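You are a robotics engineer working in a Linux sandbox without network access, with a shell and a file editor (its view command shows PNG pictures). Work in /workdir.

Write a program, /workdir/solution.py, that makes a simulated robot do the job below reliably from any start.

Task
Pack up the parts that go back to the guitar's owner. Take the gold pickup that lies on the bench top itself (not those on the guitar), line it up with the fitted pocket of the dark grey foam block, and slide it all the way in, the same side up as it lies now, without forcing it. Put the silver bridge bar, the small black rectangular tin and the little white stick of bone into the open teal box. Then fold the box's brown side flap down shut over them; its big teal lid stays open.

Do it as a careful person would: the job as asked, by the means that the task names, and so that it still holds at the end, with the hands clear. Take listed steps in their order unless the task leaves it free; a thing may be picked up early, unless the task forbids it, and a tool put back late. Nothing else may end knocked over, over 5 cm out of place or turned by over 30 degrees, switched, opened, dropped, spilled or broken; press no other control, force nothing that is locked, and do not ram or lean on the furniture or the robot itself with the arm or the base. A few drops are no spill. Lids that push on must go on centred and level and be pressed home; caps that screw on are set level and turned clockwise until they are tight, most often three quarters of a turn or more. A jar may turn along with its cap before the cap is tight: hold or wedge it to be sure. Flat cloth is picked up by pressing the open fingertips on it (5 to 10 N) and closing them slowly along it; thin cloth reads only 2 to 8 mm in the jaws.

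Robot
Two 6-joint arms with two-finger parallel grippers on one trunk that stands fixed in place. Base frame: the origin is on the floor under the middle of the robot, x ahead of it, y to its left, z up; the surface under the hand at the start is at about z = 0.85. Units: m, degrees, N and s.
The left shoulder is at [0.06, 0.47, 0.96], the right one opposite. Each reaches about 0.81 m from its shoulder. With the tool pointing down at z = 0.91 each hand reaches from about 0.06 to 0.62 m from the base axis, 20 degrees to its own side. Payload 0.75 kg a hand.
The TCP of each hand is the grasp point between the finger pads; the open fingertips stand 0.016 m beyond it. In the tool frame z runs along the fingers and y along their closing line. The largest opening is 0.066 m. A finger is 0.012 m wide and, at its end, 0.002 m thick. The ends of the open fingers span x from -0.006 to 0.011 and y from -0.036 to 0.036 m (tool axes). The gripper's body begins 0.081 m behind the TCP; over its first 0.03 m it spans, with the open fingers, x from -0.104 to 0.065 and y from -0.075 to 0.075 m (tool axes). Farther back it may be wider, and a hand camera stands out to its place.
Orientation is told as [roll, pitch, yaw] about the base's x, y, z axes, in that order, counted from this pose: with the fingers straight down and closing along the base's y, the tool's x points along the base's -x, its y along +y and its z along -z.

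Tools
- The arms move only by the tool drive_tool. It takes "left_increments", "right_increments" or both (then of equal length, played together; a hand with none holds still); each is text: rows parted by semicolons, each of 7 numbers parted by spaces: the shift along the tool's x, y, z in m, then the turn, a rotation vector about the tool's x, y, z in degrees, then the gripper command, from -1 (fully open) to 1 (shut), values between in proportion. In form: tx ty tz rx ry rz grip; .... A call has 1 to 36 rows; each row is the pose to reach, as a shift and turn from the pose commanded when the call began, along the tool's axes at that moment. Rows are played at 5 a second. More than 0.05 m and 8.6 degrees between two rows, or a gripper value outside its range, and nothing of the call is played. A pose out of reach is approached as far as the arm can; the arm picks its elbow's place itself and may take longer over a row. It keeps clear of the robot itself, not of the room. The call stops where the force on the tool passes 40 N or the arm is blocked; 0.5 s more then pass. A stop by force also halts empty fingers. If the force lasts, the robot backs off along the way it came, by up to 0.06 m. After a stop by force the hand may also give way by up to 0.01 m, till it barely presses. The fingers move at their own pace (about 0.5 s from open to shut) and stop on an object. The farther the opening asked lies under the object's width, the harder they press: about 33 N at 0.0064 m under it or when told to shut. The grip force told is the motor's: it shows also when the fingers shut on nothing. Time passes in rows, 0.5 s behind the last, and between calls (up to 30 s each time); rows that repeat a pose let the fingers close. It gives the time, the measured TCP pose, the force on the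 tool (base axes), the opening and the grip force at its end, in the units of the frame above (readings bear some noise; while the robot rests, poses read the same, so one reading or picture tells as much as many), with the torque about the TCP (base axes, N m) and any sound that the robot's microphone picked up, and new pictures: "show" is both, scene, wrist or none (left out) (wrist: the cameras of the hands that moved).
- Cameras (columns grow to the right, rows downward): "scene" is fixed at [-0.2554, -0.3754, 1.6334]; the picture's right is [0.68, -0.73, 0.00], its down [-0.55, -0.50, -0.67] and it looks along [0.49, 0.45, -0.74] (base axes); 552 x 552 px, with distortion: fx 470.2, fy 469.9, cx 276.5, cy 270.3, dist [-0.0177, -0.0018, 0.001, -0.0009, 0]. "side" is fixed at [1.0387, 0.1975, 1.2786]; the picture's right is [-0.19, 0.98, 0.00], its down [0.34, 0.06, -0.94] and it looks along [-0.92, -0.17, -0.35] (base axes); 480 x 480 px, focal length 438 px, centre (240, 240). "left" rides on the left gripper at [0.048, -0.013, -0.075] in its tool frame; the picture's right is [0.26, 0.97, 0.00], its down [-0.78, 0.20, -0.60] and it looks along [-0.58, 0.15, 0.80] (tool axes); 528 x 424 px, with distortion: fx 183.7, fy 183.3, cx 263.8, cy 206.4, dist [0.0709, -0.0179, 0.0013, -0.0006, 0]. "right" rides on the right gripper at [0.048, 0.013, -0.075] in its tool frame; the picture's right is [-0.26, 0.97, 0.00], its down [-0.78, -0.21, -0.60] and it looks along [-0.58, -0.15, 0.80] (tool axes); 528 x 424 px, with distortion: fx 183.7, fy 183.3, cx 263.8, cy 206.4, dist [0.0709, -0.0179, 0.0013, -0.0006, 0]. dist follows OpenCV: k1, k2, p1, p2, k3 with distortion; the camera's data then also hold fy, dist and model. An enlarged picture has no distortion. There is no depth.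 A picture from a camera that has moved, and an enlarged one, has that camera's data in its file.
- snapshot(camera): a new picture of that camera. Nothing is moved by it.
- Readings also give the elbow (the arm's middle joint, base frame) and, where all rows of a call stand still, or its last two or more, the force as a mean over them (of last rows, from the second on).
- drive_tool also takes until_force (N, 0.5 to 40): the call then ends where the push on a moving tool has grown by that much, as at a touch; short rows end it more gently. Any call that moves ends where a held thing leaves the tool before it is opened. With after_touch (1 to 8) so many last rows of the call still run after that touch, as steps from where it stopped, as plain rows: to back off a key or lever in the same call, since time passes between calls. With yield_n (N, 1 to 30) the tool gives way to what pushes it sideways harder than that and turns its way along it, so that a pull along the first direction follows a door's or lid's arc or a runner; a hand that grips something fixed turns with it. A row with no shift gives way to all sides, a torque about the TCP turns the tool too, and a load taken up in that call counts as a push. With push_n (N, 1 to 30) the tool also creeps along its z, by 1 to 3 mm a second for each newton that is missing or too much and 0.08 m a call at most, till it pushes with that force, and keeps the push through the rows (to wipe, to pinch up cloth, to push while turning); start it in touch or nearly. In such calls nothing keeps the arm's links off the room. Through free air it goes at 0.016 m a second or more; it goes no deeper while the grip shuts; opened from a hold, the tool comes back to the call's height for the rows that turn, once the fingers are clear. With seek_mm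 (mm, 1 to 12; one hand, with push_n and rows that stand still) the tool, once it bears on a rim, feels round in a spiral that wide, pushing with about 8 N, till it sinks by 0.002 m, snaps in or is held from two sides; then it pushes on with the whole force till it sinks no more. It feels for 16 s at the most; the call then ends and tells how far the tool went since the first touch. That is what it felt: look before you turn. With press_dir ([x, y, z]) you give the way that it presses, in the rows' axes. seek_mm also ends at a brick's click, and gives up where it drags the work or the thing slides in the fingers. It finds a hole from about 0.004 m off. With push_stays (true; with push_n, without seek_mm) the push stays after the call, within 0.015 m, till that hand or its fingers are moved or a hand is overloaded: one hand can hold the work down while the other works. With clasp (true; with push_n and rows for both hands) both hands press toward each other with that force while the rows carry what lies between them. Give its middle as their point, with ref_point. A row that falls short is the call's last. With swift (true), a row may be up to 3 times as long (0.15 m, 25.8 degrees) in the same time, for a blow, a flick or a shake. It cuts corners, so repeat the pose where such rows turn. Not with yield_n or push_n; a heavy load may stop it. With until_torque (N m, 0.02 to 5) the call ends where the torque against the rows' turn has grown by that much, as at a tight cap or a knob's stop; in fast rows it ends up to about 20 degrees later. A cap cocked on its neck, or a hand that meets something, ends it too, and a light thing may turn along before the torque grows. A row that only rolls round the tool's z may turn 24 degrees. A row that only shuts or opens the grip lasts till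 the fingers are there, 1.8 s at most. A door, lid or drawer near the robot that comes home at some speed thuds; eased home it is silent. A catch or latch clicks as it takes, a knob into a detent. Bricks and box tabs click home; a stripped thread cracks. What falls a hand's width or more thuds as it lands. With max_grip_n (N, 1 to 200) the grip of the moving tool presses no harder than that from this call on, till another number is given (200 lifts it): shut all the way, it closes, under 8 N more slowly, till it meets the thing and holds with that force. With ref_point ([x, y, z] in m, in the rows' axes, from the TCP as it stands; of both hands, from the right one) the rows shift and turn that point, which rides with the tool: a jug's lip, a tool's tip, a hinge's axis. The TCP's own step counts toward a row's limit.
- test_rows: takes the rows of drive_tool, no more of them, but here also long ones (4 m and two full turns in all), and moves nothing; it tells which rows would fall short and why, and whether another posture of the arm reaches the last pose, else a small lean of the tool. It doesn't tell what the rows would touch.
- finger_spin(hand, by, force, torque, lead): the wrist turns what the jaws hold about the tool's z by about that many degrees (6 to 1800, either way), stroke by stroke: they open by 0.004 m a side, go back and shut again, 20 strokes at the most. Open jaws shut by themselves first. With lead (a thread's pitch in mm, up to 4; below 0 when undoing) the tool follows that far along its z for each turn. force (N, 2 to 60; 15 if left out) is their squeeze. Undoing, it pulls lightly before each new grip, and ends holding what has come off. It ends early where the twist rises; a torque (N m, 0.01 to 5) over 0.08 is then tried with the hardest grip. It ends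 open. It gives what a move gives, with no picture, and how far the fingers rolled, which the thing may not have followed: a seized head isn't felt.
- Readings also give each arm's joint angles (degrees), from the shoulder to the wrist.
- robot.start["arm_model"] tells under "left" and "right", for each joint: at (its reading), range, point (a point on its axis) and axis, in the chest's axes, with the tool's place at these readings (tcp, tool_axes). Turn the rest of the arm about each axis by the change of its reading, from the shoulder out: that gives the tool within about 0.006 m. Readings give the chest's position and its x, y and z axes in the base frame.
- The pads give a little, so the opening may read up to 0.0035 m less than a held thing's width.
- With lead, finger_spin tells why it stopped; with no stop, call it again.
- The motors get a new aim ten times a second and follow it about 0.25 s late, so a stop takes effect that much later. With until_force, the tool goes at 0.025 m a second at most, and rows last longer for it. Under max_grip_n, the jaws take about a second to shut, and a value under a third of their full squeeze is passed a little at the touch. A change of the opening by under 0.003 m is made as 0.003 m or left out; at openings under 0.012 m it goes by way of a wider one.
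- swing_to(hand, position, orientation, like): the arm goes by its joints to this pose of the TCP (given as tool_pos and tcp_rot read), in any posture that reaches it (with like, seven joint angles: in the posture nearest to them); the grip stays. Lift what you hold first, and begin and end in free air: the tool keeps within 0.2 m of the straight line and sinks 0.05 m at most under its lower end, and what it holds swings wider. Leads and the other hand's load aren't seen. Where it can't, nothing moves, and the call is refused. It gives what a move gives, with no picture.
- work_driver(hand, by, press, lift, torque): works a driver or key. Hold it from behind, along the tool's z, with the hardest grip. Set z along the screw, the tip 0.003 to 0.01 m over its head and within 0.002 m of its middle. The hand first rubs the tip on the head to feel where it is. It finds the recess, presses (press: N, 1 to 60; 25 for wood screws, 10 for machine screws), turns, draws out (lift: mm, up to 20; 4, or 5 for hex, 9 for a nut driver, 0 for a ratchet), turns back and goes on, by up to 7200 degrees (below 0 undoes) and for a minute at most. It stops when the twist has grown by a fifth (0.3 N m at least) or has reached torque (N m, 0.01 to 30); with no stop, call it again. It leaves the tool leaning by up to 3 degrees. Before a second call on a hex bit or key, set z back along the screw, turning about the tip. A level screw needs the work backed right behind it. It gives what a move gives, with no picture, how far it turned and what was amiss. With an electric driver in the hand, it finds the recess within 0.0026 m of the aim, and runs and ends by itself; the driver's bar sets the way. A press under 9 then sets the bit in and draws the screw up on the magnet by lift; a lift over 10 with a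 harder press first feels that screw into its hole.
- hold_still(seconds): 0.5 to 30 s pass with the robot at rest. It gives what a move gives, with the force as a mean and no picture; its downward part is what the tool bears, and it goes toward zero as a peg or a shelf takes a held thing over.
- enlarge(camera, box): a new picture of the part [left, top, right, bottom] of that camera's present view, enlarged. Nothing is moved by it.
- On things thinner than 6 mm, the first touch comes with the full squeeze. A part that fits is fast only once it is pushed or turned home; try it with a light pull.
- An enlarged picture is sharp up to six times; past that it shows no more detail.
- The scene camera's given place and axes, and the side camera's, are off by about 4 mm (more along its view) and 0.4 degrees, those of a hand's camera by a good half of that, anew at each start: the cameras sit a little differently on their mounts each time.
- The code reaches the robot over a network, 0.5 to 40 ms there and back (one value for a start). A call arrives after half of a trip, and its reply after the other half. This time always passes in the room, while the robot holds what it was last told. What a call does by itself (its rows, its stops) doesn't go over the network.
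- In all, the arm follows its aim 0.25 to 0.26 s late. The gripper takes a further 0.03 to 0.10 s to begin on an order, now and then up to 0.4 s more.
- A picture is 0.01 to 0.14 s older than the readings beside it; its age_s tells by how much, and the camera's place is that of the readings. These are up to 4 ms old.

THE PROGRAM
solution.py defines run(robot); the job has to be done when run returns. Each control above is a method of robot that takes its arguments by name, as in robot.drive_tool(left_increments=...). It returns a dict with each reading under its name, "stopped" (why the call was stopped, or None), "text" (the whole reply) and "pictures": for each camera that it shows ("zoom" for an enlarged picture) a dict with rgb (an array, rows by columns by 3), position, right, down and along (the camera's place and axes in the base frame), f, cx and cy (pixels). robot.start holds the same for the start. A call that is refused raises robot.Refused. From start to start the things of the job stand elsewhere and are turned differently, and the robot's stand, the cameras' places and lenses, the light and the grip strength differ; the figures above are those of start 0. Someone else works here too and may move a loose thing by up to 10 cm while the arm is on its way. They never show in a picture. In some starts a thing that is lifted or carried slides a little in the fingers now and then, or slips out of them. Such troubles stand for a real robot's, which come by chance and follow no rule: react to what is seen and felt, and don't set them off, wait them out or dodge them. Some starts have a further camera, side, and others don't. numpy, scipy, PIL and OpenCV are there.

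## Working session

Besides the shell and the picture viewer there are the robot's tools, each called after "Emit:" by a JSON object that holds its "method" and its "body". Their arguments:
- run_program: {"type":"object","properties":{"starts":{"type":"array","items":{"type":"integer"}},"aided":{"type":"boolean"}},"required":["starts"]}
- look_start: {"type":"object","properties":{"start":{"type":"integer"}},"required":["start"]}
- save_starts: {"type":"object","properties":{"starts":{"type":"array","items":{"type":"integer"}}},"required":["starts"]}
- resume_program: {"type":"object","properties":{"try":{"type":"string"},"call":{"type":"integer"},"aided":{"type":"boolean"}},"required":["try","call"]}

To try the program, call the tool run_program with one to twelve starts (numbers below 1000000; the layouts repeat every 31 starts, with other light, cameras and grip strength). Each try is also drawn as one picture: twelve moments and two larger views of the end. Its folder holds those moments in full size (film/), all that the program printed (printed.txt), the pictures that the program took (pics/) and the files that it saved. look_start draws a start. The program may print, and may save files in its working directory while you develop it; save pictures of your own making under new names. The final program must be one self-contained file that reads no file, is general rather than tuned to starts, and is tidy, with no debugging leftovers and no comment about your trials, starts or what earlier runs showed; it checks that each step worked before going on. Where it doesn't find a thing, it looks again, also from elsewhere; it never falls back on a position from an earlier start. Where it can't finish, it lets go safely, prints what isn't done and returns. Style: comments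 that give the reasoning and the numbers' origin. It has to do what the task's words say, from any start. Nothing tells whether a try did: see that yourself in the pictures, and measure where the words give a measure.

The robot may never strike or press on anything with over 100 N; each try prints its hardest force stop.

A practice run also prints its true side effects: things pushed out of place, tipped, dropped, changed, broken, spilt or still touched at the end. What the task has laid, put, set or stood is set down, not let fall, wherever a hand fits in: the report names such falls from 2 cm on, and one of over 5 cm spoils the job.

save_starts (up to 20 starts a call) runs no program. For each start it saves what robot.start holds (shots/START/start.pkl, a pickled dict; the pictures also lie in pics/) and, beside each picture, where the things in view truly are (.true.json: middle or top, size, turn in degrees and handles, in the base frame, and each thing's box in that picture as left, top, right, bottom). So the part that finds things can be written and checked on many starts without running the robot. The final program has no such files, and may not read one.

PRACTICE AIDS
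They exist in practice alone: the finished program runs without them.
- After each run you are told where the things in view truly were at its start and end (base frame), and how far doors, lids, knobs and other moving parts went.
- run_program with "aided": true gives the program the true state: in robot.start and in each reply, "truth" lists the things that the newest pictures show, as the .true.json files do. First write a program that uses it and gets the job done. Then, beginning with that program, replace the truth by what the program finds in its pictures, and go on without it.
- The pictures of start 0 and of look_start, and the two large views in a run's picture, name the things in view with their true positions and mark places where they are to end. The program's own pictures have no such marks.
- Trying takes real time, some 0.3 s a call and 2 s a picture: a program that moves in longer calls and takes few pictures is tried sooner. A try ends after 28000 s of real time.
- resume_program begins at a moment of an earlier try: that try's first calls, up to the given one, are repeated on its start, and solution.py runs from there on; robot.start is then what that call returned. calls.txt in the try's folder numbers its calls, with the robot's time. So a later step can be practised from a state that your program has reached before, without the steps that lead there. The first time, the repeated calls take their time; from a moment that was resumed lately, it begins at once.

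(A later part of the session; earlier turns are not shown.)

```bash
cd /workdir && cat src/a_head.py src/b_arm.py
```

```text
import numpy as np
import cv2
from scipy.optimize import least_squares
from scipy.spatial.transform import Rotation

TABLE = 0.85  # height of the bench top
MM = 0.001
DEG = np.pi / 180
WIDE_OPEN = 0.066


class Trouble(Exception):
    """A step did not work out; the text says why."""


# ----------------------------------------------------------------------------
# Poses are 4 x 4 matrices. Every helper also takes whole stacks of them.
# ----------------------------------------------------------------------------

def shift(x=0.0, y=0.0, z=0.0):
    x, y, z = np.broadcast_arrays(x, y, z)
    pose = np.tile(np.eye(4), x.shape + (1, 1))
    pose[..., 0, 3], pose[..., 1, 3], pose[..., 2, 3] = x, y, z
    return pose


def turn(axis, angle):
    i, j = {"x": (1, 2), "y": (2, 0), "z": (0, 1)}[axis]
    pose = np.tile(np.eye(4), np.shape(angle) + (1, 1))
    pose[..., i, i] = pose[..., j, j] = np.cos(angle)
    pose[..., j, i], pose[..., i, j] = np.sin(angle), -np.sin(angle)
    return pose


def flat(x, y, yaw, z=TABLE):
    """Pose of a thing that lies level."""
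    return shift(x, y, z) @ turn("z", yaw)


def nudge(step):
    """Pose from three shifts and a rotation vector."""
    pose = shift(*step[:3])
    pose[:3, :3] = Rotation.from_rotvec(step[3:]).as_matrix()
    return pose


def as_step(pose):
    """The reverse of nudge."""
    return np.concatenate([pose[..., :3, 3], Rotation.from_matrix(pose[..., :3, :3]).as_rotvec()], -1)


def carry(pose, points):
    return points @ np.swapaxes(pose[..., :3, :3], -1, -2) + pose[..., None, :3, 3]


def yaw_of(pose):
    return np.arctan2(pose[..., 1, 0], pose[..., 0, 0])


def grid(*axes):
    """Every combination of the given values, as one flat array per axis."""
    return [a.ravel() for a in np.meshgrid(*axes, indexing="ij")]


inverse = np.linalg.inv
CORNERS = np.transpose(grid(*[(-1, 1)] * 3))  # of a cube
DOWN = turn("y", np.pi)  # the tool at roll, pitch, yaw = 0
TIP = shift(3 * MM, 0, 16 * MM)  # the middle between the fingertips, in the tool frame


# ----------------------------------------------------------------------------
# The arm
# ----------------------------------------------------------------------------

class Arm:
    """One arm in joint angles: waist, shoulder, elbow, forearm roll, wrist, spin.

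    The motors read some degrees beside the true angles. That offset is found
    with the hand camera (calibrate); every pose outside this class is a true one.
    """

    # The told ranges less a margin; elbow and wrist stay clear of straight,
    # where the robot could flip into another posture.
    LOW = np.array([-150, -65, 14, -80, 14, -163]) * DEG
    HIGH = np.array([150, 76, 150, 80, 117, 163]) * DEG
    # Friction holds a joint about this far behind its command, whichever way it goes.
    BAND = np.array([0.12, 0.95, 0.4, 0.1, 0.15, 0.1]) * DEG
    # Usual size of the six joint offsets and of the shoulder's and elbow's sag.
    OFFSET_SPREAD = np.array([0.8, 1.1, 1.4, 2.5, 2.5, 3, 0.7, 0.8]) * DEG

    def __init__(self, robot, side):
        self.robot, self.side = robot, side
        model = robot.start["arm_model"][side]
        shoulder, elbow, wrist = np.array(model["point"])[[1, 3, 5]]
        self.shoulder = shoulder + robot.start["chest position"]
        self.links = [np.linalg.norm(d) for d in
                      (elbow - shoulder, wrist - elbow, model["tcp"] - wrist)]
        self.offset = np.zeros(8)
        self.opening = WIDE_OPEN
        self.note(robot.start)
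        self.command = self.motors.copy()
        # A motor rests droop + band * slack short of its command; slack is the way it went last.
        self.slack = np.zeros(6)
        self.lags = np.c_[np.zeros(6), self.BAND]  # droop and band, for each joint
        self.lag_covariance = np.array([np.diag([0.5 * DEG, band / 4]) ** 2 for band in self.BAND])
        self.studies = {}  # for each thing looked at to calibrate: where it was thought to be, and the looks

    def frames(self, q):
        """Poses of the forearm (at the elbow) and of the tool."""
        q = np.moveaxis(q, -1, 0)
        forearm = (shift(*self.shoulder) @ turn("z", q[0]) @ turn("y", q[1])
                   @ shift(z=self.links[0]) @ turn("y", q[2]))
        return forearm, (forearm @ shift(z=self.links[1]) @ turn("z", q[3])
                         @ turn("y", q[4]) @ turn("z", q[5]) @ shift(z=self.links[2]))

    def pose_at(self, q):
        return self.frames(q)[1]

    def joints_for(self, pose):
        """Closed-form inverse kinematics; too far a pose gives a straight elbow."""
        a, b, c = self.links
        x, y, z = np.moveaxis(pose[..., :3, 3] - c * pose[..., :3, 2] - self.shoulder, -1, 0)
        waist = np.arctan2(y, x)
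        elbow = np.arccos(np.clip((x * x + y * y + z * z - a * a - b * b) / (2 * a * b), -1, 1))
        lean = np.arctan2(np.hypot(x, y), z) - np.arctan2(b * np.sin(elbow), a + b * np.cos(elbow))
        m = turn("y", -lean - elbow) @ turn("z", -waist) @ pose
        return np.stack([waist, lean, elbow, np.arctan2(m[..., 1, 2], m[..., 0, 2]),
                         np.arccos(np.clip(m[..., 2, 2], -1, 1)),
                         np.arctan2(m[..., 2, 1], -m[..., 2, 0])], -1)

    def error(self, q, offset=None):
        """True angles less motor angles. Sag grows with the link's lever."""
        offset = self.offset if offset is None else offset
        fore = np.sin(q[..., 1] + q[..., 2])
        error = np.zeros_like(q) + offset[:6]
        error[..., 1] += offset[6] * (np.sin(q[..., 1]) + fore - 1.3)
        error[..., 2] += offset[7] * (fore - 0.9)
        return error

    def spare(self, q):
        """How far the joint nearest to a limit is from it; below 0 is out of reach."""
        motors = q - self.error(q)
        return np.minimum(motors - self.LOW, self.HIGH - motors).min(-1)

    @property
    def q(self):
        return self.motors + self.error(self.motors)

    @property
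    def pose(self):
        return self.pose_at(self.q)

    def note(self, reply):
        self.read = shift(*reply[self.side + "_tool_pos"])
        self.read[:3, :3] = Rotation.from_euler(
            "xyz", reply[self.side + "_tcp_rot"], degrees=True).as_matrix() @ DOWN[:3, :3]
        self.motors = self.joints_for(self.read)
        self.width = reply[self.side + "_width"]

    def play(self, commands):
        """One drive_tool call through the given motor angles."""
        back = inverse(self.pose_at(self.command))
        steps = as_step(back @ self.pose_at(np.array(commands)))
        grip = np.clip(1 - 2 * self.opening / WIDE_OPEN, -1, 1)
        rows = "; ".join(" ".join(f"{v:.5f}" for v in (*s[:3], *s[3:] / DEG, grip)) for s in steps)
        try:
            reply = self.robot.drive_tool(**{self.side + "_increments": rows})
        except self.robot.Refused as refusal:
            raise Trouble(f"a move of the {self.side} arm was refused ({refusal})")
        self.note(reply)
        self.command = commands[-1]
        if reply["stopped"]:
            self.command, self.slack = self.motors, np.zeros(6)
            raise Trouble(f"the {self.side} arm was stopped ({reply['stopped']})")

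    def set_opening(self, opening):
        self.opening = opening
        self.play([self.command] * 2)

    def subdivide(self, path, stride):
        """Even steps along a path of joint angles: stride metres or 7 degrees at most."""
        fine = np.vstack([path[0], *(np.linspace(a, b, 20)[1:] for a, b in zip(path, path[1:]))])
        poses = self.pose_at(fine)
        moved, turned = np.linalg.norm(as_step(inverse(poses[:-1]) @ poses[1:]).reshape(-1, 2, 3), axis=2).T
        length = np.r_[0, np.cumsum(np.maximum(moved / stride, turned / (7 * DEG)) + 1e-9)]
        marks = np.linspace(0, length[-1], int(length[-1]) + 2)
        return np.stack([np.interp(marks, length, joint) for joint in fine.T], 1)

    def follow(self, path, stride=0.025, free=True):
        """Go through the true joint angles of path, stride metres a row.

        What is left over after a free move is made up for from then on. A move into
        contact teaches nothing: the soft arm just presses, with 1 to 4 N for each
        millimetre that it is held back.
        """
        aims = self.subdivide(np.vstack([self.q, path]), stride)
        ease = np.array([[0.6], [0.9], [1]])  # so that the joints do not coast past the end
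        aims = np.vstack([aims[1:-1], aims[-2] + ease * (aims[-1] - aims[-2])])
        aims -= self.error(aims - self.error(aims))
        for part in np.array_split(aims, -(-len(aims) // 22)):  # 22 rows turn under 180 degrees
            before, commands = self.motors, []
            for last, aim in zip([before, *part], part):
                self.slack = np.clip(self.slack + (aim - last) / (0.03 * DEG), -1, 1)
                commands.append(aim + self.lags[:, 0] + self.lags[:, 1] * self.slack)
            self.play(commands)
            if free:
                self.learn(aim - self.motors, np.abs(self.motors - before)[:3].max())

    def learn(self, left_over, travelled):
        """One Kalman step for each joint. The band is steady; the droop drifts with the posture."""
        way = np.c_[np.ones(6), self.slack]
        self.lag_covariance[:, 0, 0] += (0.1 * DEG + 0.007 * travelled) ** 2
        gain = (self.lag_covariance @ way[..., None])[..., 0]
        gain /= ((gain * way).sum(1, keepdims=True) + (0.1 * DEG) ** 2)
        self.lags += gain * np.clip(left_over, -1.5 * DEG, 1.5 * DEG)[:, None]
        self.lag_covariance -= gain[..., None] * (way[:, None] @ self.lag_covariance)

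    def miss(self, q):
        """From the fingertips to where they would be at q."""
        return (self.pose_at(q) @ TIP - self.pose @ TIP)[:3, 3]

    def settle(self, q, within=MM):
        for _ in range(4):
            if np.linalg.norm(self.miss(q)) < within:
                break
            self.follow([q], 0.005)

    def touch_down(self, q):
        """Go on to q, where something may be met; returns how far above q the tool stays.

        Friction can hold the tool some millimetres short just as a touch does, so a
        miss of that size is pushed once more, by 4 mm at the most.
        """
        self.follow([q], 0.005, free=False)
        above = -self.miss(q)[2]
        if 1.2 * MM < above < 12 * MM:
            self.follow([q + (q - self.q) * min(1, 4 * MM / above)], 0.005, free=False)
        return -self.miss(q)[2]

    def calibrate(self):
        """Find the offsets with which all looks at a thing show it lying level in one place.

        A look holds the motor angles, the thing's pose in the tool frame and its
        covariance. No look can tell the waist's offset, so each thing is tied loosely to
        where it was thought to be. Returns the offsets, the pose of the thing that was
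        studied last and the worst miss in standard deviations.
        """
        anchors, groups = zip(*self.studies.values())
        motors, seen, covariance = (np.array(part) for part in zip(*(look for looks in groups for look in looks)))
        group = np.repeat(range(len(groups)), [len(looks) for looks in groups])
        whiten = inverse(np.linalg.cholesky(covariance))

        def poses(offset):
            return self.pose_at(motors + self.error(motors, offset)) @ seen

        def misses(v):
            places = v[8:].reshape(-1, 3)
            steps = whiten @ as_step(inverse(poses(v[:8])) @ flat(*places.T)[group])[..., None]
            strays = np.arctan((places[:, :2] - anchors) / (8 * MM)) / np.sqrt(len(groups))
            return np.r_[strays.ravel(), v[:8] / self.OFFSET_SPREAD, steps.ravel()]

        rough = poses(self.offset)[np.searchsorted(group, range(len(groups)))]
        fit = least_squares(misses, np.r_[self.offset, np.c_[rough[:, :2, 3], yaw_of(rough)].ravel()], x_scale=0.01)
        return fit.x[:8], flat(*fit.x[-3:]), np.abs(fit.fun).max()
```

```bash
cd /workdir && cat src/c_view.py src/d_things.py
```

```text
# ----------------------------------------------------------------------------
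# Pictures, and fitting the edges of a known shape to them
# ----------------------------------------------------------------------------

def camera_pose(picture):
    pose = shift(*picture["position"])
    axes = np.array([picture["right"], picture["down"], picture["along"]], float).T
    pose[:3, :3] = Rotation.from_matrix(axes).as_matrix()
    return pose


class View:
    """An enlarged picture, which is a plain pinhole one, with its camera's pose."""

    def __init__(self, picture, pose):
        self.image = cv2.GaussianBlur(picture["rgb"].astype(np.float32), (0, 0), 0.8)
        self.size = np.array(self.image.shape[1::-1])
        self.focal, self.centre = picture["f"], np.array([picture["cx"], picture["cy"]])
        self.pose = pose
        self.free = np.ones(self.image.shape[:2], np.uint8)  # 0 where something is in the way

    def pixels(self, points):
        local = (points - self.pose[:3, 3]) @ self.pose[:3, :3]
        return local[..., :2] / np.maximum(local[..., 2:], MM) * self.focal + self.centre

    def scale(self, point):
        """Pixels per metre at that point."""
        return self.focal / max((point - self.pose[:3, 3]) @ self.pose[:3, 2], 0.02)

    def hide(self, points):
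        hull = cv2.convexHull(np.clip(self.pixels(points), -20000, 20000).astype(np.int32))
        cv2.fillConvexPoly(self.free, hull, 0)

    def shows(self, pixels):
        return (look_up(self.free, pixels) > 0) & (np.abs(pixels - self.size / 2) < self.size / 2 - 3).all(-1)


class Camera:
    def __init__(self, robot, name):
        self.robot, self.name = robot, name
        picture = robot.start["pictures"][name]
        self.plain = View(picture, camera_pose(picture))

    def zoom(self, points):
        """An enlarged picture that just holds the points, as far as they are in sight."""
        size = self.plain.size
        pixels = np.clip(self.plain.pixels(points), 0, size)
        low, high = pixels.min(0), pixels.max(0)
        extent = size * np.clip(((high - low) / size).max(), 1 / 6, 0.9)  # sharp up to six times
        corner = np.clip((low + high - extent) / 2, 0, size - extent)
        reply = self.robot.enlarge(camera=self.name, box=[int(v) for v in (*corner, *corner + extent)])
        return View(reply["pictures"]["zoom"], self.plain.pose)


def look_up(image, pixels):
    column, row = np.moveaxis((pixels + 0.5).astype(np.int32), -1, 0)
    return image[np.clip(row, 0, image.shape[0] - 1), np.clip(column, 0, image.shape[1] - 1)]


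# A paint says how the logarithms of red, green and blue rise on stepping onto a face,
# in either of two ways. Steps of logarithms do not change with exposure or colour
# cast. The weights make a clear edge come to about 1.
BRIGHTER, REDDER, GREENER = np.array([(1, 1, 1), (5, 0, -5), (-4, 4, 0)])
PAINTS = np.array([(1.3 * BRIGHTER, -1.3 * BRIGHTER),
                   (-0.6 * BRIGHTER, 0.3 * BRIGHTER),  # the floor behind it may be darker still
                   (2 * BRIGHTER, 2 * BRIGHTER),
                   (REDDER, BRIGHTER),  # the card's inside may be lit to white
                   (REDDER, GREENER),  # gold is greener than the bench's wooden edge
                   (GREENER, GREENER),
                   (-0.6 * BRIGHTER, -GREENER),  # black is no darker than teal, but less green
                   (0.5 * BRIGHTER, -0.5 * BRIGHTER)], np.float32)  # a mirror may be either
ANY, DARK, LIGHT, BROWN, GOLD, TEAL, BLACK, SILVER = range(8)


class Shape:
    """A thing as painted flat faces (given in mm), sampled along their edges.

    An edge counts only where another paint or the background lies beyond it, which
    keeps the many inner edges of the small parts out. Blanks only hide other faces.
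    """

    def __init__(self, faces, blanks=(), spacing=1.2):
        self.tolerance = 0.4 * spacing * MM
        samples, triangles = [], []
        for index, (corners, paint) in enumerate([*faces, *blanks]):
            corners = np.array(corners, float)
            triangles += [(*corners[0], *b, *c, index, paint) for b, c in zip(corners[1:], corners[2:])]
            for a, b in zip(corners, np.roll(corners, -1, 0)) if index < len(faces) else ():
                length = np.linalg.norm(b - a)
                along, inward = (b - a) / length, corners.mean(0) - a
                inward -= along * (inward @ along)
                samples += [(*point, *along, *inward / np.linalg.norm(inward), index, paint)
                            for point in np.linspace(a, b, 2 * round(length / spacing) + 1)[1::2]]
        samples, triangles = np.array(samples), np.array(triangles)
        self.points, self.along, self.inward = samples[:, :3] * MM, samples[:, 3:6], samples[:, 6:9]
        self.face, self.paint = samples[:, 9:].T.astype(int)
        self.triangles = triangles[:, :9].reshape(-1, 3, 3) * MM
        self.owners = np.vstack([triangles[:, 9:], [-1, -1]])  # face and paint; last: background

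    def first_hit(self, eye, points):
        """Face and paint that each ray from eye meets first (Moeller-Trumbore)."""
        a, b, c = np.moveaxis(self.triangles, 1, 0)
        rays, across = points - eye, np.cross(eye - a, b - a)
        det = rays @ np.cross(c - a, b - a).T + 1e-30
        u, v = rays @ np.cross(c - a, eye - a).T / det, rays @ across.T / det
        far = ((c - a) * across).sum(-1) / det
        far = np.where((u >= 0) & (v >= 0) & (u + v <= 1) & (far > 0), far, np.inf)
        return self.owners[np.c_[far, np.full(len(far), 1e9)].argmin(1)].T

    def edges(self, view, pose):
        """The edge points that count in this view, their paints, and the way onto their face."""
        eye = (inverse(pose) @ view.pose)[:3, 3]
        across = np.cross(self.along, self.points - eye)
        across /= np.linalg.norm(across, axis=1, keepdims=True) + 1e-12
        across *= np.where((across * self.inward).sum(1, keepdims=True) < 0, -1, 1)
        own = self.first_hit(eye, self.points + 0.5 * MM * self.inward)[0] == self.face
        counts = own & (self.first_hit(eye, self.points - self.tolerance * across)[1] != self.paint)
        return self.points[counts], self.paint[counts], self.along[counts], across[counts]


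def find_edges(view, shape, pose, reach):
    """Search across each edge of the shape, reach metres each way, for the picture's edge.

    Gives the shape's points, the edge normals and edge pixels, and how clear each edge is.
    """
    edges = shape.edges(view, pose)
    shown = view.shows(view.pixels(carry(pose, edges[0])))
    points, paint, along, across = (part[shown] for part in edges)
    if not len(points):
        return points, np.zeros((0, 2)), np.zeros((0, 2)), np.zeros(0)
    at, along, across = (view.pixels(carry(pose, points + 0.1 * MM * d)) for d in (0, along, across))
    along = (along - at) / (np.linalg.norm(along - at, axis=1, keepdims=True) + 1e-9)
    normal = along[:, ::-1] * [1, -1]
    normal *= np.where(((across - at) * normal).sum(1, keepdims=True) < 0, -1, 1)
    span = int(np.clip(np.ceil(reach * view.scale(pose[:3, 3])), 2, 60))
    wide = max(4, span // 2)  # half pixels; a far search looks for broad steps, not for print
    steps = np.arange(-2 * span - wide, 2 * span + wide + 1) / 2
    line = at[:, None] + normal[:, None] * steps[:, None]
    profile = np.mean([cv2.remap(view.image, (line + side * along[:, None]).astype(np.float32), None,
                                 cv2.INTER_LINEAR, borderMode=cv2.BORDER_REPLICATE)
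                       for side in (-2, 0, 2)], 0)

    def step(values, half):
        return np.roll(values, -half, 1)[:, wide:-wide] - np.roll(values, half, 1)[:, wide:-wide]

    slope = np.sqrt((step(profile, 1) ** 2).mean(-1))  # grey levels a pixel
    levels = np.log(profile + 10) @ PAINTS[paint].swapaxes(1, 2)
    rise = np.minimum(step(levels, 4), step(levels, wide)).max(-1)
    clear = np.minimum(slope, 25) * np.where(np.isin(paint, (ANY, SILVER))[:, None], 1, np.clip(rise / 0.3, 0, 1))
    # Silver's spots are far clearer than its outline and must not draw it inward.
    clear[paint == SILVER] = np.minimum(clear[paint == SILVER], 6) * np.exp(-0.3 * steps[wide:-wide] / span)
    # Gold has inner edges close to its outline: take the first change of hue from outside.
    hue = profile[..., :1] - profile[..., 1:]
    change = np.minimum(np.maximum.accumulate(np.abs(hue - hue[:, :1]).max(-1), 1), 30)
    slope[paint == GOLD] = clear[paint == GOLD] = 1.5 * step(change, 1)[paint == GOLD]
    steps, rows = steps[wide:-wide], np.arange(len(points))
    best = (clear * np.exp(-(steps / span) ** 2)).argmax(1).clip(1, len(steps) - 2)
    weight = np.clip((clear[rows, best] - 1.5) / 3, 0, 1)
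    for _ in range(4):  # the leaning toward near edges has shifted the peak: climb back
        best = (best - 1 + np.argmax([slope[rows, best + k] for k in (-1, 0, 1)], 0)).clip(1, len(steps) - 2)
    left, peak, right = (slope[rows, best + k] for k in (-1, 0, 1))
    between = np.clip(0.25 * (right - left) / (np.abs(2 * peak - left - right) + 1e-6), -0.25, 0.25)
    return points, normal, at + normal * (steps[best] + between)[:, None], weight


class Sighting:
    """A shape fitted to a view, starting from a guess that is trusted to within doubt.

    doubt: standard deviations of three shifts and three turns in the shape's own axes.
    Leaves pose, its covariance, and support: the share of edge points that were found.
    """

    def __init__(self, view, shape, guess, doubt, reach, least=0.2):
        self.view, self.shape, self.guess, self.pose = view, shape, guess, guess
        prior = np.diag(1 / np.square(doubt))
        for span in np.geomspace(reach, 0.6 * MM, 7):
            points, normal, found, weight = find_edges(view, shape, self.pose, span)
            scale = view.scale(self.pose[:3, 3])
            noise = max(0.5, 0.2 * span * scale)
            for _ in range(4):  # Gauss-Newton steps with Cauchy weights
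                to_camera = inverse(view.pose) @ self.pose
                x, y, z = carry(to_camera, points).T
                miss = ((found - view.pixels(carry(self.pose, points))) * normal).sum(1)
                pull = np.c_[normal, -(normal[:, 0] * x + normal[:, 1] * y) / z]
                pull = pull * (view.focal / z)[:, None] @ to_camera[:3, :3]
                jacobian = np.c_[pull, np.cross(points, pull)]
                # Neighbouring points share their errors: about five count as one.
                weighted = jacobian.T * weight / (noise ** 2 + miss ** 2) / 5
                self.covariance = inverse(weighted @ jacobian + prior)
                self.pose = self.pose @ nudge(self.covariance @ (
                    weighted @ miss - prior @ as_step(inverse(guess) @ self.pose)))
        self.points = points
        self.found = (np.abs(miss) < max(1.0, shape.tolerance * scale)) & (weight > 0.3)
        self.support = self.found.sum() / max(len(points), least * len(shape.points))


def likely_poses(view, shape, cells, yaws, grain, count):
    """Try the shape lying level on every cell at every yaw; return the best few poses and scores.

    Each edge is probed a grain inside and a grain outside for the step of its paint.
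    """
    cells = cells[view.shows(view.pixels(cells))]
    if not len(cells):
        return []
    blur = 0.3 * grain * view.scale(cells.mean(0))
    smooth = np.log(cv2.GaussianBlur(view.image, (0, 0), blur) + 10)
    levels = (smooth @ PAINTS.swapaxes(1, 2)[:, None]).transpose(3, 1, 2, 0)
    # The silver bar is best told by its dark spots: contrast in every direction at once.
    spots = cv2.cornerMinEigenVal(smooth.mean(-1), int(3 * blur) * 2 + 1)
    levels[..., SILVER] += np.minimum(12 * blur * np.sqrt(np.abs(spots)), 1)
    levels = levels.reshape(2, -1)
    projection = (np.array([[view.focal, 0, view.centre[0]], [0, view.focal, view.centre[1]], [0, 0, 1]])
                  @ view.pose[:3, :3].T).T
    scores = np.zeros((len(cells), len(yaws)))
    patches = (cells[:, :2] // 0.12) @ [100, 1]  # within a patch the same edges show
    for patch in np.unique(patches):
        near = patches == patch
        origins = ((cells[near] - view.pose[:3, 3]) @ projection).T.astype(np.float32)[..., None]
        for k, yaw in enumerate(yaws):
            edges = shape.edges(view, shift(*cells[near].mean(0)) @ turn("z", yaw))
            points, paint, _, across = (part[::len(part) // 40 + 1] for part in edges)
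            rise, shown = 0, True
            for side in (1, -1):
                probes = carry(turn("z", yaw), points + side * grain * across) @ projection
                u, v, w = origins + probes.T.astype(np.float32)[:, None]
                u, v = (u / w + 0.5).astype(np.int32), (v / w + 0.5).astype(np.int32)
                index = v * view.size[0] + u
                shown &= (u >= 0) & (u < view.size[0]) & (v >= 0) & (v < view.size[1])
                shown &= view.free.take(index, mode="clip") > 0
                rise += side * levels.take(index * len(PAINTS) + paint, axis=1, mode="clip")
            rise = rise.max(0).clip(-0.5, 1)
            scores[near, k] = (rise * shown).sum(1) / np.maximum(shown.sum(1), 0.7 * len(points))
    poses = []
    for _ in range(count):
        cell, k = np.unravel_index(scores.argmax(), scores.shape)
        poses.append((shift(*cells[cell]) @ turn("z", yaws[k]), scores[cell, k]))
        scores[np.ix_(np.linalg.norm(cells - cells[cell], axis=1) < 4 * grain,
                      np.cos(yaws - yaws[k]) > 0.9)] = -1
    return poses


# ----------------------------------------------------------------------------
# The things, in mm, measured in enlarged pictures. Each has its origin on the
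# bench under its middle, x along its length.
# ----------------------------------------------------------------------------

def rectangle(length, width, z, x=0.0, corner=0.0):
    """Level outline, with its corners cut off by corner."""
    a, b, c = length / 2, width / 2, corner
    half = np.array([(a, c - b), (a, b - c), (a - c, b), (c - a, b)] if c else [(a, -b), (a, b)])
    return np.array([(x + u, v, z) for u, v in (*half, *-half)])


def walls(foot, top, paint):
    return [([foot[i - 1], foot[i], top[i], top[i - 1]], paint) for i in range(len(top))]


def block(top, paint):
    """The faces of a solid that reaches from the outline top down to the bench."""
    return [(top, paint)] + walls(np.multiply(top, (1, 1, 0)), top, paint)


def in_metres(frame):
    return np.c_[frame[:, :3], frame[:, 3] * (MM, MM, MM, 1)]


def slab(x, y, z, frame=np.eye(4)):
    """An obstacle that spans these ranges of the frame: its pose and its half sizes."""
    spans = np.array([x, y, z]) * MM
    return in_metres(frame) @ shift(*spans.mean(1)), np.ptp(spans, axis=1) / 2


class Thing:
    """grain: the step of a search for it. half_turn: it looks the same turned by 180 degrees.
    tipped: its shape when it lies on its side.
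    """

    def __init__(self, name, shape, size, grain, zone, solids=None, half_turn=True, tipped=None):
        self.name, self.zone, self.grain = name, np.array(zone), grain * MM
        self.shape, self.upright, self.tipped = shape, shape, tipped
        self.upright_size = np.array(size) * MM
        length, width, height = size
        self.small = height < 15
        self.distance = (60 + 0.8 * length) * MM  # from the hand, for a close look
        self.solids = solids or [slab((-length / 2, length / 2), (-width / 2, width / 2), (0, height))]
        period = np.pi if half_turn else 2 * np.pi
        self.yaws = np.linspace(0, period, int(period * length / 2.5 / grain), endpoint=False)
        self.pose = None  # not found yet, or in a hand
        self.seen_by = None  # the hand whose camera gave the pose
        self.handled = False  # once it has been in a hand it may lie any way up
        self.fallen = False

    @property
    def size(self):
        return self.upright_size[[0, 2, 1]] if self.shape is self.tipped else self.upright_size

    def shapes(self):
        return [self.upright, self.tipped] if self.handled and self.tipped else [self.shape]

    def marks(self):
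        """Two points on its top that a camera should have in sight."""
        return carry(self.pose, self.size * [(-0.3, 0, 1), (0.3, 0, 1)])

    def outline(self, border=0.0):
        """Points that frame the thing for a picture."""
        return np.vstack([carry(self.pose, self.shape.points[::4]) + border * np.array(d)
                          for d in ((1, 0, 0), (-1, 0, 0), (0, 1, 0), (0, -1, 0))])


# The box's flap hinges on its -x wall and its lid on its +y wall.
BOX_RIM, BOX_FLOOR = 56.5, 3.0
FLAP_HINGE = shift(-64.7, 0, 57)
FLAP = np.array([(-1.5, -63, 0.8), (61.7, -54.3, 0.8), (61.7, 51.9, 0.8), (-1.5, 62.5, 0.8)])
FLAP_OPEN = 126 * DEG
LID = shift(0, 66.9, 58) @ turn("z", -90 * DEG) @ turn("y", -118.2 * DEG)


def box_shape(flap_angle):
    rim = rectangle(130.2, 133.4, BOX_RIM)
    flap = carry(FLAP_HINGE @ turn("y", -flap_angle) @ shift(z=np.array([0, -0.3])), FLAP)
    lid = carry(LID, rectangle(138.7, 130, 1.9, x=66.35))
    tuck = carry(LID, np.array([(135.7, -62, 0), (135.7, 62, 0), (135.7, 62, -18), (135.7, -62, -18)]))
    lining = [(63.8, -65, BOX_FLOOR), (63.8, 65, BOX_FLOOR), (63.8, 65, 56.8), (63.8, -65, 56.8)]
    stripe = [(-65.1, -66.9, 0), (65.1, -66.9, 0), (65.1, -66.9, 7.1), (-65.1, -66.9, 7.1)]
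    return Shape([*walls(rim * (1, 1, 0), rim, TEAL), (flap[0], TEAL), (flap[1], BROWN), (lid, TEAL),
                  (lining, BROWN), (stripe, BROWN)], [(rim * (1, 1, 0), TEAL), (tuck, TEAL)], spacing=3)


def box_solids(flap_angle):
    sides = [slab((-65, 65), (s * 64, s * 67), (0, 57)) for s in (1, -1)]
    sides += [slab((s * 62, s * 65), (-67, 67), (0, 57)) for s in (1, -1)]
    return [*sides, slab((0, 136), (-65, 65), (-1, 2), LID), slab((133, 136), (-62, 62), (-19, 0), LID),
            slab((0, 62), (-62, 62), (-1, 1), FLAP_HINGE @ turn("y", -flap_angle))]


# The foam's origin is under the middle of its pocket.
FOAM_TOP, POCKET_FLOOR, POCKET = 24.6, 4.0, (71.6, 38.6)
FOAM_OUTLINE = [(-55.88, 59.49), (48.04, 65.89), (53.85, -58.8), (-45.62, -58.43)]
PICKUP_BODY = (70.0, 37.2, 17.4)


def foam_shape():
    pocket = [(rectangle(*POCKET, FOAM_TOP + 0.02), ANY), (rectangle(86.6, 13.9, FOAM_TOP + 0.01), ANY)]
    return Shape(block([(x, y, FOAM_TOP) for x, y in FOAM_OUTLINE], DARK) + pocket, spacing=1.8)


def pickup_shape():
    """It lies face down: two feet and the coiled cable stand up from its back."""
    top, cable = rectangle(70, 37.56, 17.4, corner=1.5), rectangle(72, 24, 25, corner=8)
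    faces = [(top, GOLD), *walls(rectangle(69.8, 36.5, 0.5, corner=1.5), top, GOLD),
             *((rectangle(8.9, 12.2, 28.8, x), GOLD) for x in (-38, 38))]
    return Shape(faces, [(cable, GOLD), *walls(rectangle(68, 24, 17.4, corner=8), cable, GOLD)])


def bridge_shape():
    """A low bar with round ends and a post hole in each; its saddles stand inside the outline."""
    holes = [(rectangle(4.4, 4.4, 7.55, x, corner=1.3), BLACK) for x in (-37.2, 37.2)]
    return Shape(block(rectangle(84, 12.3, 7.5, corner=3.5), SILVER) + holes, spacing=1.6)


def tin_shape():
    """Its lid overhangs a little."""
    top = rectangle(44.4, 31, 10)
    return Shape([(top, BLACK), *walls(rectangle(43.4, 29.6, 0), top, BLACK)], spacing=1.8)


def flap_shape(angle):
    """The flap's three free edges, in the frame of its hinge. Over the shady inside, its back looks light."""
    back, hinge = LIGHT if angle < 60 * DEG else TEAL, rectangle(20, 130, 0.8, x=-11.5)
    return Shape([(FLAP, back), (FLAP - (0, 0, 0.3), BROWN)], [(hinge, back), (hinge - (0, 0, 0.3), BROWN)], 2)


def make_things(edge):
    """A zone holds the ranges of x and y in which a thing is looked for first."""
    free = (edge - 0.01, edge + 0.29)  # from the bench's edge up to the guitar and its mat
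    right = (free, (-0.5, -0.02))
    return (Thing("box", box_shape(FLAP_OPEN), (130, 134, BOX_RIM), 7, (free, (-0.25, 0.15)),
                  box_solids(FLAP_OPEN), half_turn=False),
            Thing("foam block", foam_shape(), (108, 126, FOAM_TOP), 5, (free, (-0.03, 0.37)),
                  [slab((-55, 53), (-59, 65), (0, FOAM_TOP))], half_turn=False),
            Thing("pickup", pickup_shape(), (85, 37.2, 29), 4, (free, (0.15, 0.55))),
            Thing("bridge", bridge_shape(), (84, 12, 14), 3, right,
                  tipped=Shape(block(rectangle(82, 7.5, 12.3), SILVER), spacing=1.8)),
            Thing("tin", tin_shape(), (44, 30, 10), 3, right),
            Thing("bone", Shape(block(rectangle(43, 5, 8), LIGHT), spacing=1.5), (43, 5, 8), 2, right,
                  tipped=Shape(block(rectangle(43, 7.7, 5), LIGHT), spacing=1.8)))
```

```bash
cd /workdir && cat src/e_hand.py src/f_plan.py
```

```text
# ----------------------------------------------------------------------------
# The hand: its bulk, its camera, and getting about without touching anything
# ----------------------------------------------------------------------------

# Sections of a finger in the tool frame, mm: z, x from, x to, thickness.
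FINGER = np.array([(-78, -30, 27, 24), (-56, -30, 27, 24), (-19, -15, 18, 19), (16, -6, 11, 3)])


def finger_balls(opening):
    """Both fingers as balls: rows of x, y, z and radius."""
    z, share, side = grid([14.5, 12, 9, 5, 0, -6, -13, -21, -31, -43, -56, -70], np.linspace(0, 1, 4), (1, -1))
    low, high, thick = (np.interp(z, FINGER[:, 0], column) for column in FINGER.T[1:])
    return np.c_[low + thick / 2 + share * (high - low - thick), side * (opening / MM + thick) / 2,
                 z, thick / 2] * MM


def packed_balls(*spans):
    """Balls of 13 mm that fill a block, given by its ranges in mm."""
    centres = grid(*(np.linspace(a + 10, b - 10, round((b - a - 20) / 15) + 1) for a, b in spans))
    return np.c_[np.transpose(centres), np.full(len(centres[0]), 13)] * MM


BODY = np.vstack([packed_balls((-46, 30), (-76, 76), (-112, -78)),  # the fingers' rail
                  packed_balls((-106, -30), (-28, 28), (-150, -79)),  # the bracket opposite the camera
                  packed_balls((25, 66), (-28, 28), (-100, -62)),  # the camera
                  [(0, 0, z, 0.045) for z in (-0.13, -0.16, -0.19, -0.22)]])  # the wrist
FOREARM = np.array([(0, 0, z, 0.04) for z in np.arange(0.1, 0.3, 0.03)])
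CLUTTER_X, CLUTTER_TOP = 0.49, TABLE + 0.06  # the guitar and the tools that lie behind the work


def fingertip_shape():
    """The ends of the open fingers as the hand camera sees them."""
    faces, blanks = [], []
    for side in (1, -1):
        tip = np.array([(-1.25, 0, 16), (9.1, 0, 16), (9.1, 2, 16)])
        waist = np.array([(-13.3, 3.2, -19), (17.5, 3.5, -19), (15.05, 19, -19)])
        tip, waist, root = ((ring + (0, 33, 0)) * (1, side, 1) for ring in (tip, waist, 1.3 * waist - 0.3 * tip))
        faces += walls(tip, waist, DARK)[1:]
        blanks += walls(waist, root, DARK)[1:]
    return Shape(faces, blanks, spacing=1.5)


def crowding(gap):
    """Cost of a clearance: nothing from 12 mm on, and ruled out at none."""
    return np.inf if gap <= 0 else max(0, 1 - gap / (12 * MM)) ** 2


class Hand(Arm):
    def __init__(self, robot, side, things):
        super().__init__(robot, side)
        self.things = things
        self.camera = Camera(robot, side)
        self.mount = inverse(self.read) @ self.camera.plain.pose
        self.calibrated = False
        # The thing in the fingers, its pose in the tool frame, and the tool's pose as it was taken.
        self.load, self.hold, self.origin = None, None, None

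    def masked(self, view, hide_load=True):
        """Mark the fingers, their feet and the load as in the way."""
        view.free[:] = 1
        for side in (1, -1):
            rings = [[(x, side * (self.width / 2 / MM + y), z + 1) for x in (low, high) for y in (-1, thick)]
                     for z, low, high, thick in FINGER[1:]]
            foot = [(x, side * y, -52) for x in (-60, 20) for y in (self.width / 2 / MM, 80)]
            for part in (rings[0] + rings[1], rings[1] + rings[2], foot):
                view.hide(carry(self.pose, np.array(part) * MM))
        if self.load and hide_load:
            view.hide(carry(self.pose @ self.hold, self.load.shape.points * 1.05))
        return view

    def look(self, points, hide_load=True):
        self.camera.plain.pose = self.pose @ self.mount
        return self.masked(self.camera.zoom(points), hide_load)

    def faces(self, thing):
        """Whether most of the thing is in the camera's picture, and near."""
        view = self.masked_plain()
        return (view.shows(view.pixels(thing.outline())).mean() > 0.6
                and np.linalg.norm((thing.pose - view.pose)[:3, 3]) < 0.35 and self.sees(self.q, thing.marks(), [thing]))

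    def masked_plain(self):
        self.camera.plain.pose = self.pose @ self.mount
        return self.masked(self.camera.plain)

    def sight_fingers(self):
        """Fit the open fingers, which tell how the camera really sits on the hand."""
        shape = fingertip_shape()
        self.camera.plain.pose = self.mount
        return Sighting(self.camera.zoom(shape.points * (1.3, 1.2, 1.3)), shape, np.eye(4),
                        np.repeat([2.5 * MM, 1e-5], 3), 8 * MM)

    def gap(self, centres, radii, ignore=(), wary=True):
        """Least distance from balls to the known things, less the doubt about their places."""
        solids = [(thing.pose @ frame, half, 2 if thing.seen_by is self else 10 if self.calibrated else 25)
                  for thing in self.things if thing.pose is not None and thing not in ignore
                  for frame, half in thing.solids]
        if not solids:
            return np.inf
        frames, halves, doubts = (np.array(part) for part in zip(*solids))
        frames = inverse(frames)
        local = frames[:, :3, :3] @ centres.reshape(-1, 3).T + frames[:, :3, 3:]
        outside = np.maximum(np.abs(local) - halves[..., None], 0)
        distance = np.sqrt((outside * outside).sum(1)) - wary * doubts[:, None] * MM
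        return (distance.min(0).reshape(centres.shape[:-1]) - radii).min()

    def clearance(self, q, opening=None, ignore=()):
        """Least room around fingers, load, hand and forearm over a stack of joint angles."""
        forearm, tool = self.frames(q)
        front = finger_balls(self.width if opening is None else opening)
        if self.load:
            points = carry(self.hold, self.load.shape.points[::4])
            front = np.vstack([front, np.c_[points, np.full(len(points), MM)]])
        body = np.concatenate([carry(tool, BODY[:, :3]), carry(forearm, FOREARM[:, :3])], 1)
        radii = np.r_[BODY[:, 3], FOREARM[:, 3]]
        ground = np.where(body[..., 0] + radii > CLUTTER_X, CLUTTER_TOP, TABLE + 0.01)
        return min((body[..., 2] - radii - ground).min(), self.gap(body, radii),
                   self.gap(carry(tool, front[:, :3]), front[:, 3], ignore))

    def sees(self, q, points, ignore=()):
        """Whether nothing stands between the camera and the points."""
        eye = (self.pose_at(q) @ self.mount)[:3, 3]
        return self.gap(np.linspace(points + 0.05 * (eye - points), eye, 60), 0, ignore, wary=False) > 2 * MM

    def choose(self, paths, costs, extra_cost, purpose):
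        """The cheapest of many tool paths that the arm can follow: its index and joint angles.

        Costs count in radians of lean. extra_cost(index, joint angles) is dear to
        work out, so it is asked only of paths that can still win.
        """
        q = self.joints_for(paths)
        spare = self.spare(q).min(-1)
        costs = costs + 0.3 * np.clip(1 - spare / (15 * DEG), 0, 1) + 0.02 * np.abs(q[:, 0, 5] - self.q[5])
        best, least = None, np.inf
        for index in np.argsort(costs):
            if costs[index] >= least:
                break
            if spare[index] > 0:
                total = costs[index] + extra_cost(index, q[index])
                if total < least:
                    best, least = index, total
        if best is None:
            raise Trouble(f"the {self.side} hand has no room to {purpose}")
        return best, q[best]

    def heading(self, point):
        """A turn about z that makes x point from the shoulder toward the point."""
        return turn("z", np.arctan2(*(point - self.shoulder)[1::-1]))

    def vantage(self, points, distance, outward=0, sideways=0, spin=0, ignore=()):
        """Joint angles that aim the fingers at the points, as near as may be to the view asked for."""
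        point = points.mean(0)
        leans = np.arange(-40, 51, 10)
        far, out, side, spun = grid((1, 1.3, 1.7), leans, leans[:-1], np.arange(-150, 151, 30))
        poses = (shift(*point) @ self.heading(point) @ turn("y", -out * DEG) @ turn("x", side * DEG)
                 @ turn("z", spun * DEG) @ DOWN @ shift(z=-far * distance))
        costs = 0.7 * (far - 1) + (np.hypot(out - outward, side - sideways) + 0.15 * np.abs(spun - spin)) * DEG

        def extra_cost(_, q):
            return crowding(self.clearance(q) - 8 * MM) if self.sees(q[0], points, ignore) else np.inf

        return self.choose(poses[:, None], costs, extra_cost, "look")[1][0]

    def exits(self, q, height):
        """Postures at that height above and around q, leaning out as far as reach needs."""
        pose = self.pose_at(q)
        heading = self.heading(pose[:3, 3])
        leaned = heading @ turn("y", -np.arange(0, 50, 8) * DEG) @ heading.T @ shift(*-pose[:3, 3]) @ pose
        back = self.joints_for(pose @ shift(z=max(height - pose[2, 3], 0) / pose[2, 2]))
        if self.spare(back) > 2 * DEG:
            yield 0, back
        for aside, way in [(0, 0), *zip(*grid((0.05, 0.11), np.arange(6) * 60 * DEG))]:
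            x, y = pose[:2, 3] + aside * np.array([np.cos(way), np.sin(way)])
            postures = self.joints_for(shift(x, y, max(height, pose[2, 3])) @ leaned)
            yield from ((aside, posture) for posture in postures[self.spare(postures) > 2 * DEG][:1])

    def route(self, goal):
        """The lowest way to goal that keeps 15 mm from things, or as much as its ends do."""
        ends = np.array([self.q, goal])
        room = min(15 * MM, self.clearance(ends) - 2 * MM)
        low = self.pose_at(ends)[:, 2, 3].min()

        def clear(a, b):
            steps = self.subdivide([a, b], 0.015)
            return self.pose_at(steps)[:, 2, 3].min() > low - 8 * MM and self.clearance(steps) >= room

        if clear(*ends):
            return [goal]
        for height in np.arange(low + 0.02, TABLE + 0.34, 0.03):
            outs, ins = ([way for way in self.exits(end, height) if clear(end, way[1])] for end in ends)
            for (_, a), (_, b) in sorted(((a, b) for a in outs for b in ins), key=lambda p: p[0][0] + p[1][0]):
                if clear(a, b):
                    return [a, b, goal]
        raise Trouble(f"the {self.side} hand finds no free way")

    def travel(self, goal):
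        self.follow(self.route(goal))

    def go_straight(self, poses, stride=0.01, free=True):
        """Follow tool poses that lie close together."""
        q = self.joints_for(np.array(poses))
        if self.spare(q).min() < -2 * DEG:
            raise Trouble(f"the {self.side} hand cannot reach")
        self.follow(q, stride, free)


# ----------------------------------------------------------------------------
# Choosing how to take, seat, set down and fold. Each plan weighs many tool
# paths and gives back the one that leans least and has room and reach.
# ----------------------------------------------------------------------------

FINGER_ROOM = 12 * MM  # the fingers open this much wider than the thing
RELEASE = 7 * MM  # and this much to let go of it
LIFT = 38 * MM  # a first lift, which keeps a part below the overhang of lid and flap
# Where each part is to lie in the box (x, y, yaw; x toward the wall farthest from the arm).
# Apart, they leave room for the fingers.
SLOTS = {"bridge": (0.05, 0, np.pi / 2), "tin": (-0.008, -0.032, 0), "bone": (-0.008, 0.016, 0)}
HOVER = np.array([75, 50, 25, 12, 0]) * MM  # heights of an approach, along the tool


def plan_grasp(hand, thing, onward=None):
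    """Returns the tool pose in the thing's frame and the width between the fingers.

    onward(hold) adds the cost of what is to be done with the thing, held that way.
    """
    length, width = thing.size[:2]
    if thing.name == "pickup":
        # The fingers cannot enter the pocket, so they leave its lowest 6 mm free.
        along, spin, pitch, roll = grid([0], (0, 180), np.arange(-30, 31, 10), [0])
        height = 6 * MM
    else:
        along, spin, pitch, roll = grid(np.arange(-3, 4) * length / 8, (0, 180, 90, 270),
                                        np.arange(-48, 49, 12), np.arange(-30, 31, 10))
        height = 1.5 * MM
    endwise = spin % 180 == 90
    widths = np.where(endwise, length, width)
    pitch, roll = pitch * DEG, roll * DEG
    height = height + 6 * MM * np.abs(np.sin(pitch)) + (widths / 2 + 2 * MM) * np.abs(np.sin(roll))
    grasps = (shift(along, 0, height) @ turn("z", spin * DEG) @ turn("y", pitch) @ turn("x", roll)
              @ DOWN @ inverse(TIP))
    costs = np.abs(pitch) + 3 * np.abs(roll) + 2.5 * np.abs(along) / length + 0.7 * endwise
    costs[(widths + FINGER_ROOM > WIDE_OPEN) | (endwise & (along != 0)) | (height > 0.75 * thing.size[2])] = np.inf

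    def extra_cost(index, q):
        cost = crowding(hand.clearance(q, widths[index] + FINGER_ROOM, ignore=[thing]))
        return cost + onward(inverse(grasps[index])) if onward and cost < np.inf else cost

    best, _ = hand.choose(thing.pose @ grasps[:, None] @ shift(z=-HOVER), costs, extra_cost,
                          f"take the {thing.name}")
    return grasps[best], widths[best]


def seating_poses(corner):
    """The pickup's way into the pocket, in the foam's frame; corner is a pair of signs.

    It has only 0.8 mm of play a side, less than the arm can aim. So it is tipped
    until one corner hangs lowest, that corner is dipped in 3 mm short of the
    pocket's corner and slid home, and then the pickup is levelled while it leans
    on those two walls, which square it up.
    """
    # Inward from the pocket's corner and above the rim (mm), share of the tilt.
    inward, above, tilt = np.array([(3, 22, 1), (3, 6, 1), (3, -3, 1), (-0.5, -3, 1), (-1.2, -3, 0.5),
                                    (-2, -3.5, 0), (-1.2, -7, 0)]).T
    sx, sy = corner
    return (shift(sx * (POCKET[0] / 2 - inward) * MM, sy * (POCKET[1] / 2 - inward) * MM, (FOAM_TOP + above) * MM)
            @ turn("y", sx * tilt * 5.5 * DEG) @ turn("x", -sy * tilt * 10 * DEG)
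            @ shift(-sx * PICKUP_BODY[0] / 2 * MM, -sy * PICKUP_BODY[1] / 2 * MM))


def plan_seating(hand, foam, hold):
    """Returns the pickup's poses in the foam's frame, and what they cost."""
    ways = np.array([seating_poses(corner) @ turn("z", spin)
                     for corner in zip(*grid((1, -1), (1, -1))) for spin in (0, np.pi)])
    paths = foam.pose @ ways @ inverse(hold)

    def extra_cost(_, q):
        return crowding(hand.clearance(q, PICKUP_BODY[1] * MM + FINGER_ROOM, ignore=[foam]))

    best, q = hand.choose(paths, 0.3 * np.arccos(-paths[:, 0, 2, 2]), extra_cost, "seat the pickup")
    return ways[best], extra_cost(best, q)


def plan_placing(hand, box):
    """Tool poses in the box's frame that lower the load to the floor, as near its slot as may be.

    The fingers widen upward, so near a wall the hand has to lean away from it.
    """
    far = np.round(yaw_of(inverse(box.pose) @ hand.heading(box.pose[:3, 3])) / (90 * DEG)) * 90 * DEG
    slot = turn("z", far) @ flat(*SLOTS[hand.load.name])
    places, leans = np.arange(-44, 45, 8) * MM, np.arange(-24, 25, 8) * DEG
    x, y, yaw, lean_x, lean_y = grid(places, places, np.arange(0, 360, 30) * DEG, leans, leans)
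    parts = shift(x, y) @ turn("x", lean_x) @ turn("y", lean_y) @ turn("z", yaw)
    corners = carry(parts, np.transpose(grid((-0.5, 0.5), (-0.5, 0.5), [0])) * hand.load.size)
    tools = parts @ inverse(hand.hold)
    tips = carry(tools, finger_balls(hand.width + RELEASE)[:8, :3])
    drop = -np.minimum(corners[..., 2].min(1), tips[..., 2].min(1) - MM)  # of its middle, once let go
    costs = (20 * np.hypot(x - slot[0, 3], y - slot[1, 3]) + 10 * hand.load.size[0] * np.abs(np.sin(yaw - yaw_of(slot)))
             + 25 * drop + 0.3 * np.hypot(lean_x, lean_y))
    # The load stays 5 mm from the walls, and the fingers cross the rim well inside it.
    fits = ((np.abs(corners[..., :2]).max((1, 2)) < 57 * MM) & (drop < 12 * MM)
            & (np.abs((tools @ shift(z=-0.04))[:, :2, 3]).max(1) < 36 * MM))
    paths = shift(z=np.array([72, 50, 32, 16, BOX_FLOOR]) * MM + drop[fits, None]) @ tools[fits, None]
    packed = [thing for thing in hand.things if thing.small]

    def extra_cost(_, q):  # at worst a fingertip may brush a part that lies in the box already
        if hand.clearance(q, hand.width + RELEASE, ignore=packed) <= 0:
            return np.inf
        return min(crowding(hand.clearance(q, hand.width + RELEASE)), 2)

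    best, _ = hand.choose(box.pose @ paths, costs[fits], extra_cost, f"set the {hand.load.name} down")
    return paths[best]


def fingertip_arc(start):
    """The shut fingertips' way from behind the flap to its closed place: x, z from the hinge.

    Up to upright the flap's edge rides on the side of the fingers, which rise a
    little faster than it does, so that they lift it and do not shove the light
    box. From there the tips press on its back, 48 mm from the hinge, and they aim
    8 mm past shut, which presses the flap home with about 8 N.
    """
    angle = np.linspace(start, 0, 13)
    raised = np.clip((angle - 90 * DEG) / (36 * DEG), 0, 1)
    radius = np.interp(angle, [80 * DEG, 90 * DEG], [48, 61.7])
    drop = np.interp(angle, [80 * DEG, 90 * DEG], [0, 12]) + 6 * raised
    arc = np.c_[radius * np.cos(angle) - 9 * np.sin(angle), radius * np.sin(angle) - drop]
    behind = arc[0] + (-10 * np.sin(start), 8 * max(np.cos(start), 0))
    return np.vstack([behind + (0, 35), behind + (0, 12), behind, arc, arc[-1] - (0, 8)])


def plan_folding(hands, box, start):
    """Which hand is to fold the flap down from the angle start, and its tool poses in the box's frame."""
    y, spin, out, side = grid((-20, -35, 0), np.arange(0, 360, 30) * DEG, np.arange(0, 41, 10) * DEG,
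                              np.arange(-20, 21, 10) * DEG)
    x, z = (fingertip_arc(start) + FLAP_HINGE[[0, 2], 3]).T
    solids, seen_by, plans = box.solids, box.seen_by, []
    for hand, change in zip(hands, (0, 0.3)):  # changing hands has to be worth it
        heading = turn("z", -yaw_of(box.pose)) @ hand.heading(box.pose[:3, 3])
        turns = heading @ turn("y", -out) @ turn("x", side) @ heading.T @ turn("z", spin) @ DOWN
        paths = shift(x * MM, y[:, None] * MM, z * MM) @ turns[:, None] @ inverse(TIP)
        # The fingers' backs slope, and so does a hand that leans over the flap: both would bear down on it.
        costs = (np.hypot(out, side) + 0.4 * np.abs(np.sin(spin)) + 3 * np.maximum(-turns[:, 0, 2], 0)
                 + 0.004 * np.abs(y + 20))
        box.solids, box.seen_by = solids[:-1], hand  # the flap itself is to be touched
        try:
            best, q = hand.choose(box.pose @ paths, costs, lambda _, q: crowding(hand.clearance(q, 0)), "fold")
            plans.append((change + costs[best] + crowding(hand.clearance(q, 0)), hand, paths[best]))
        except Trouble:
            continue
        finally:
            box.solids, box.seen_by = solids, seen_by
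    if not plans:
        raise Trouble("neither hand has room to fold the flap")
    return min(plans, key=lambda plan: plan[0])[1:]
```

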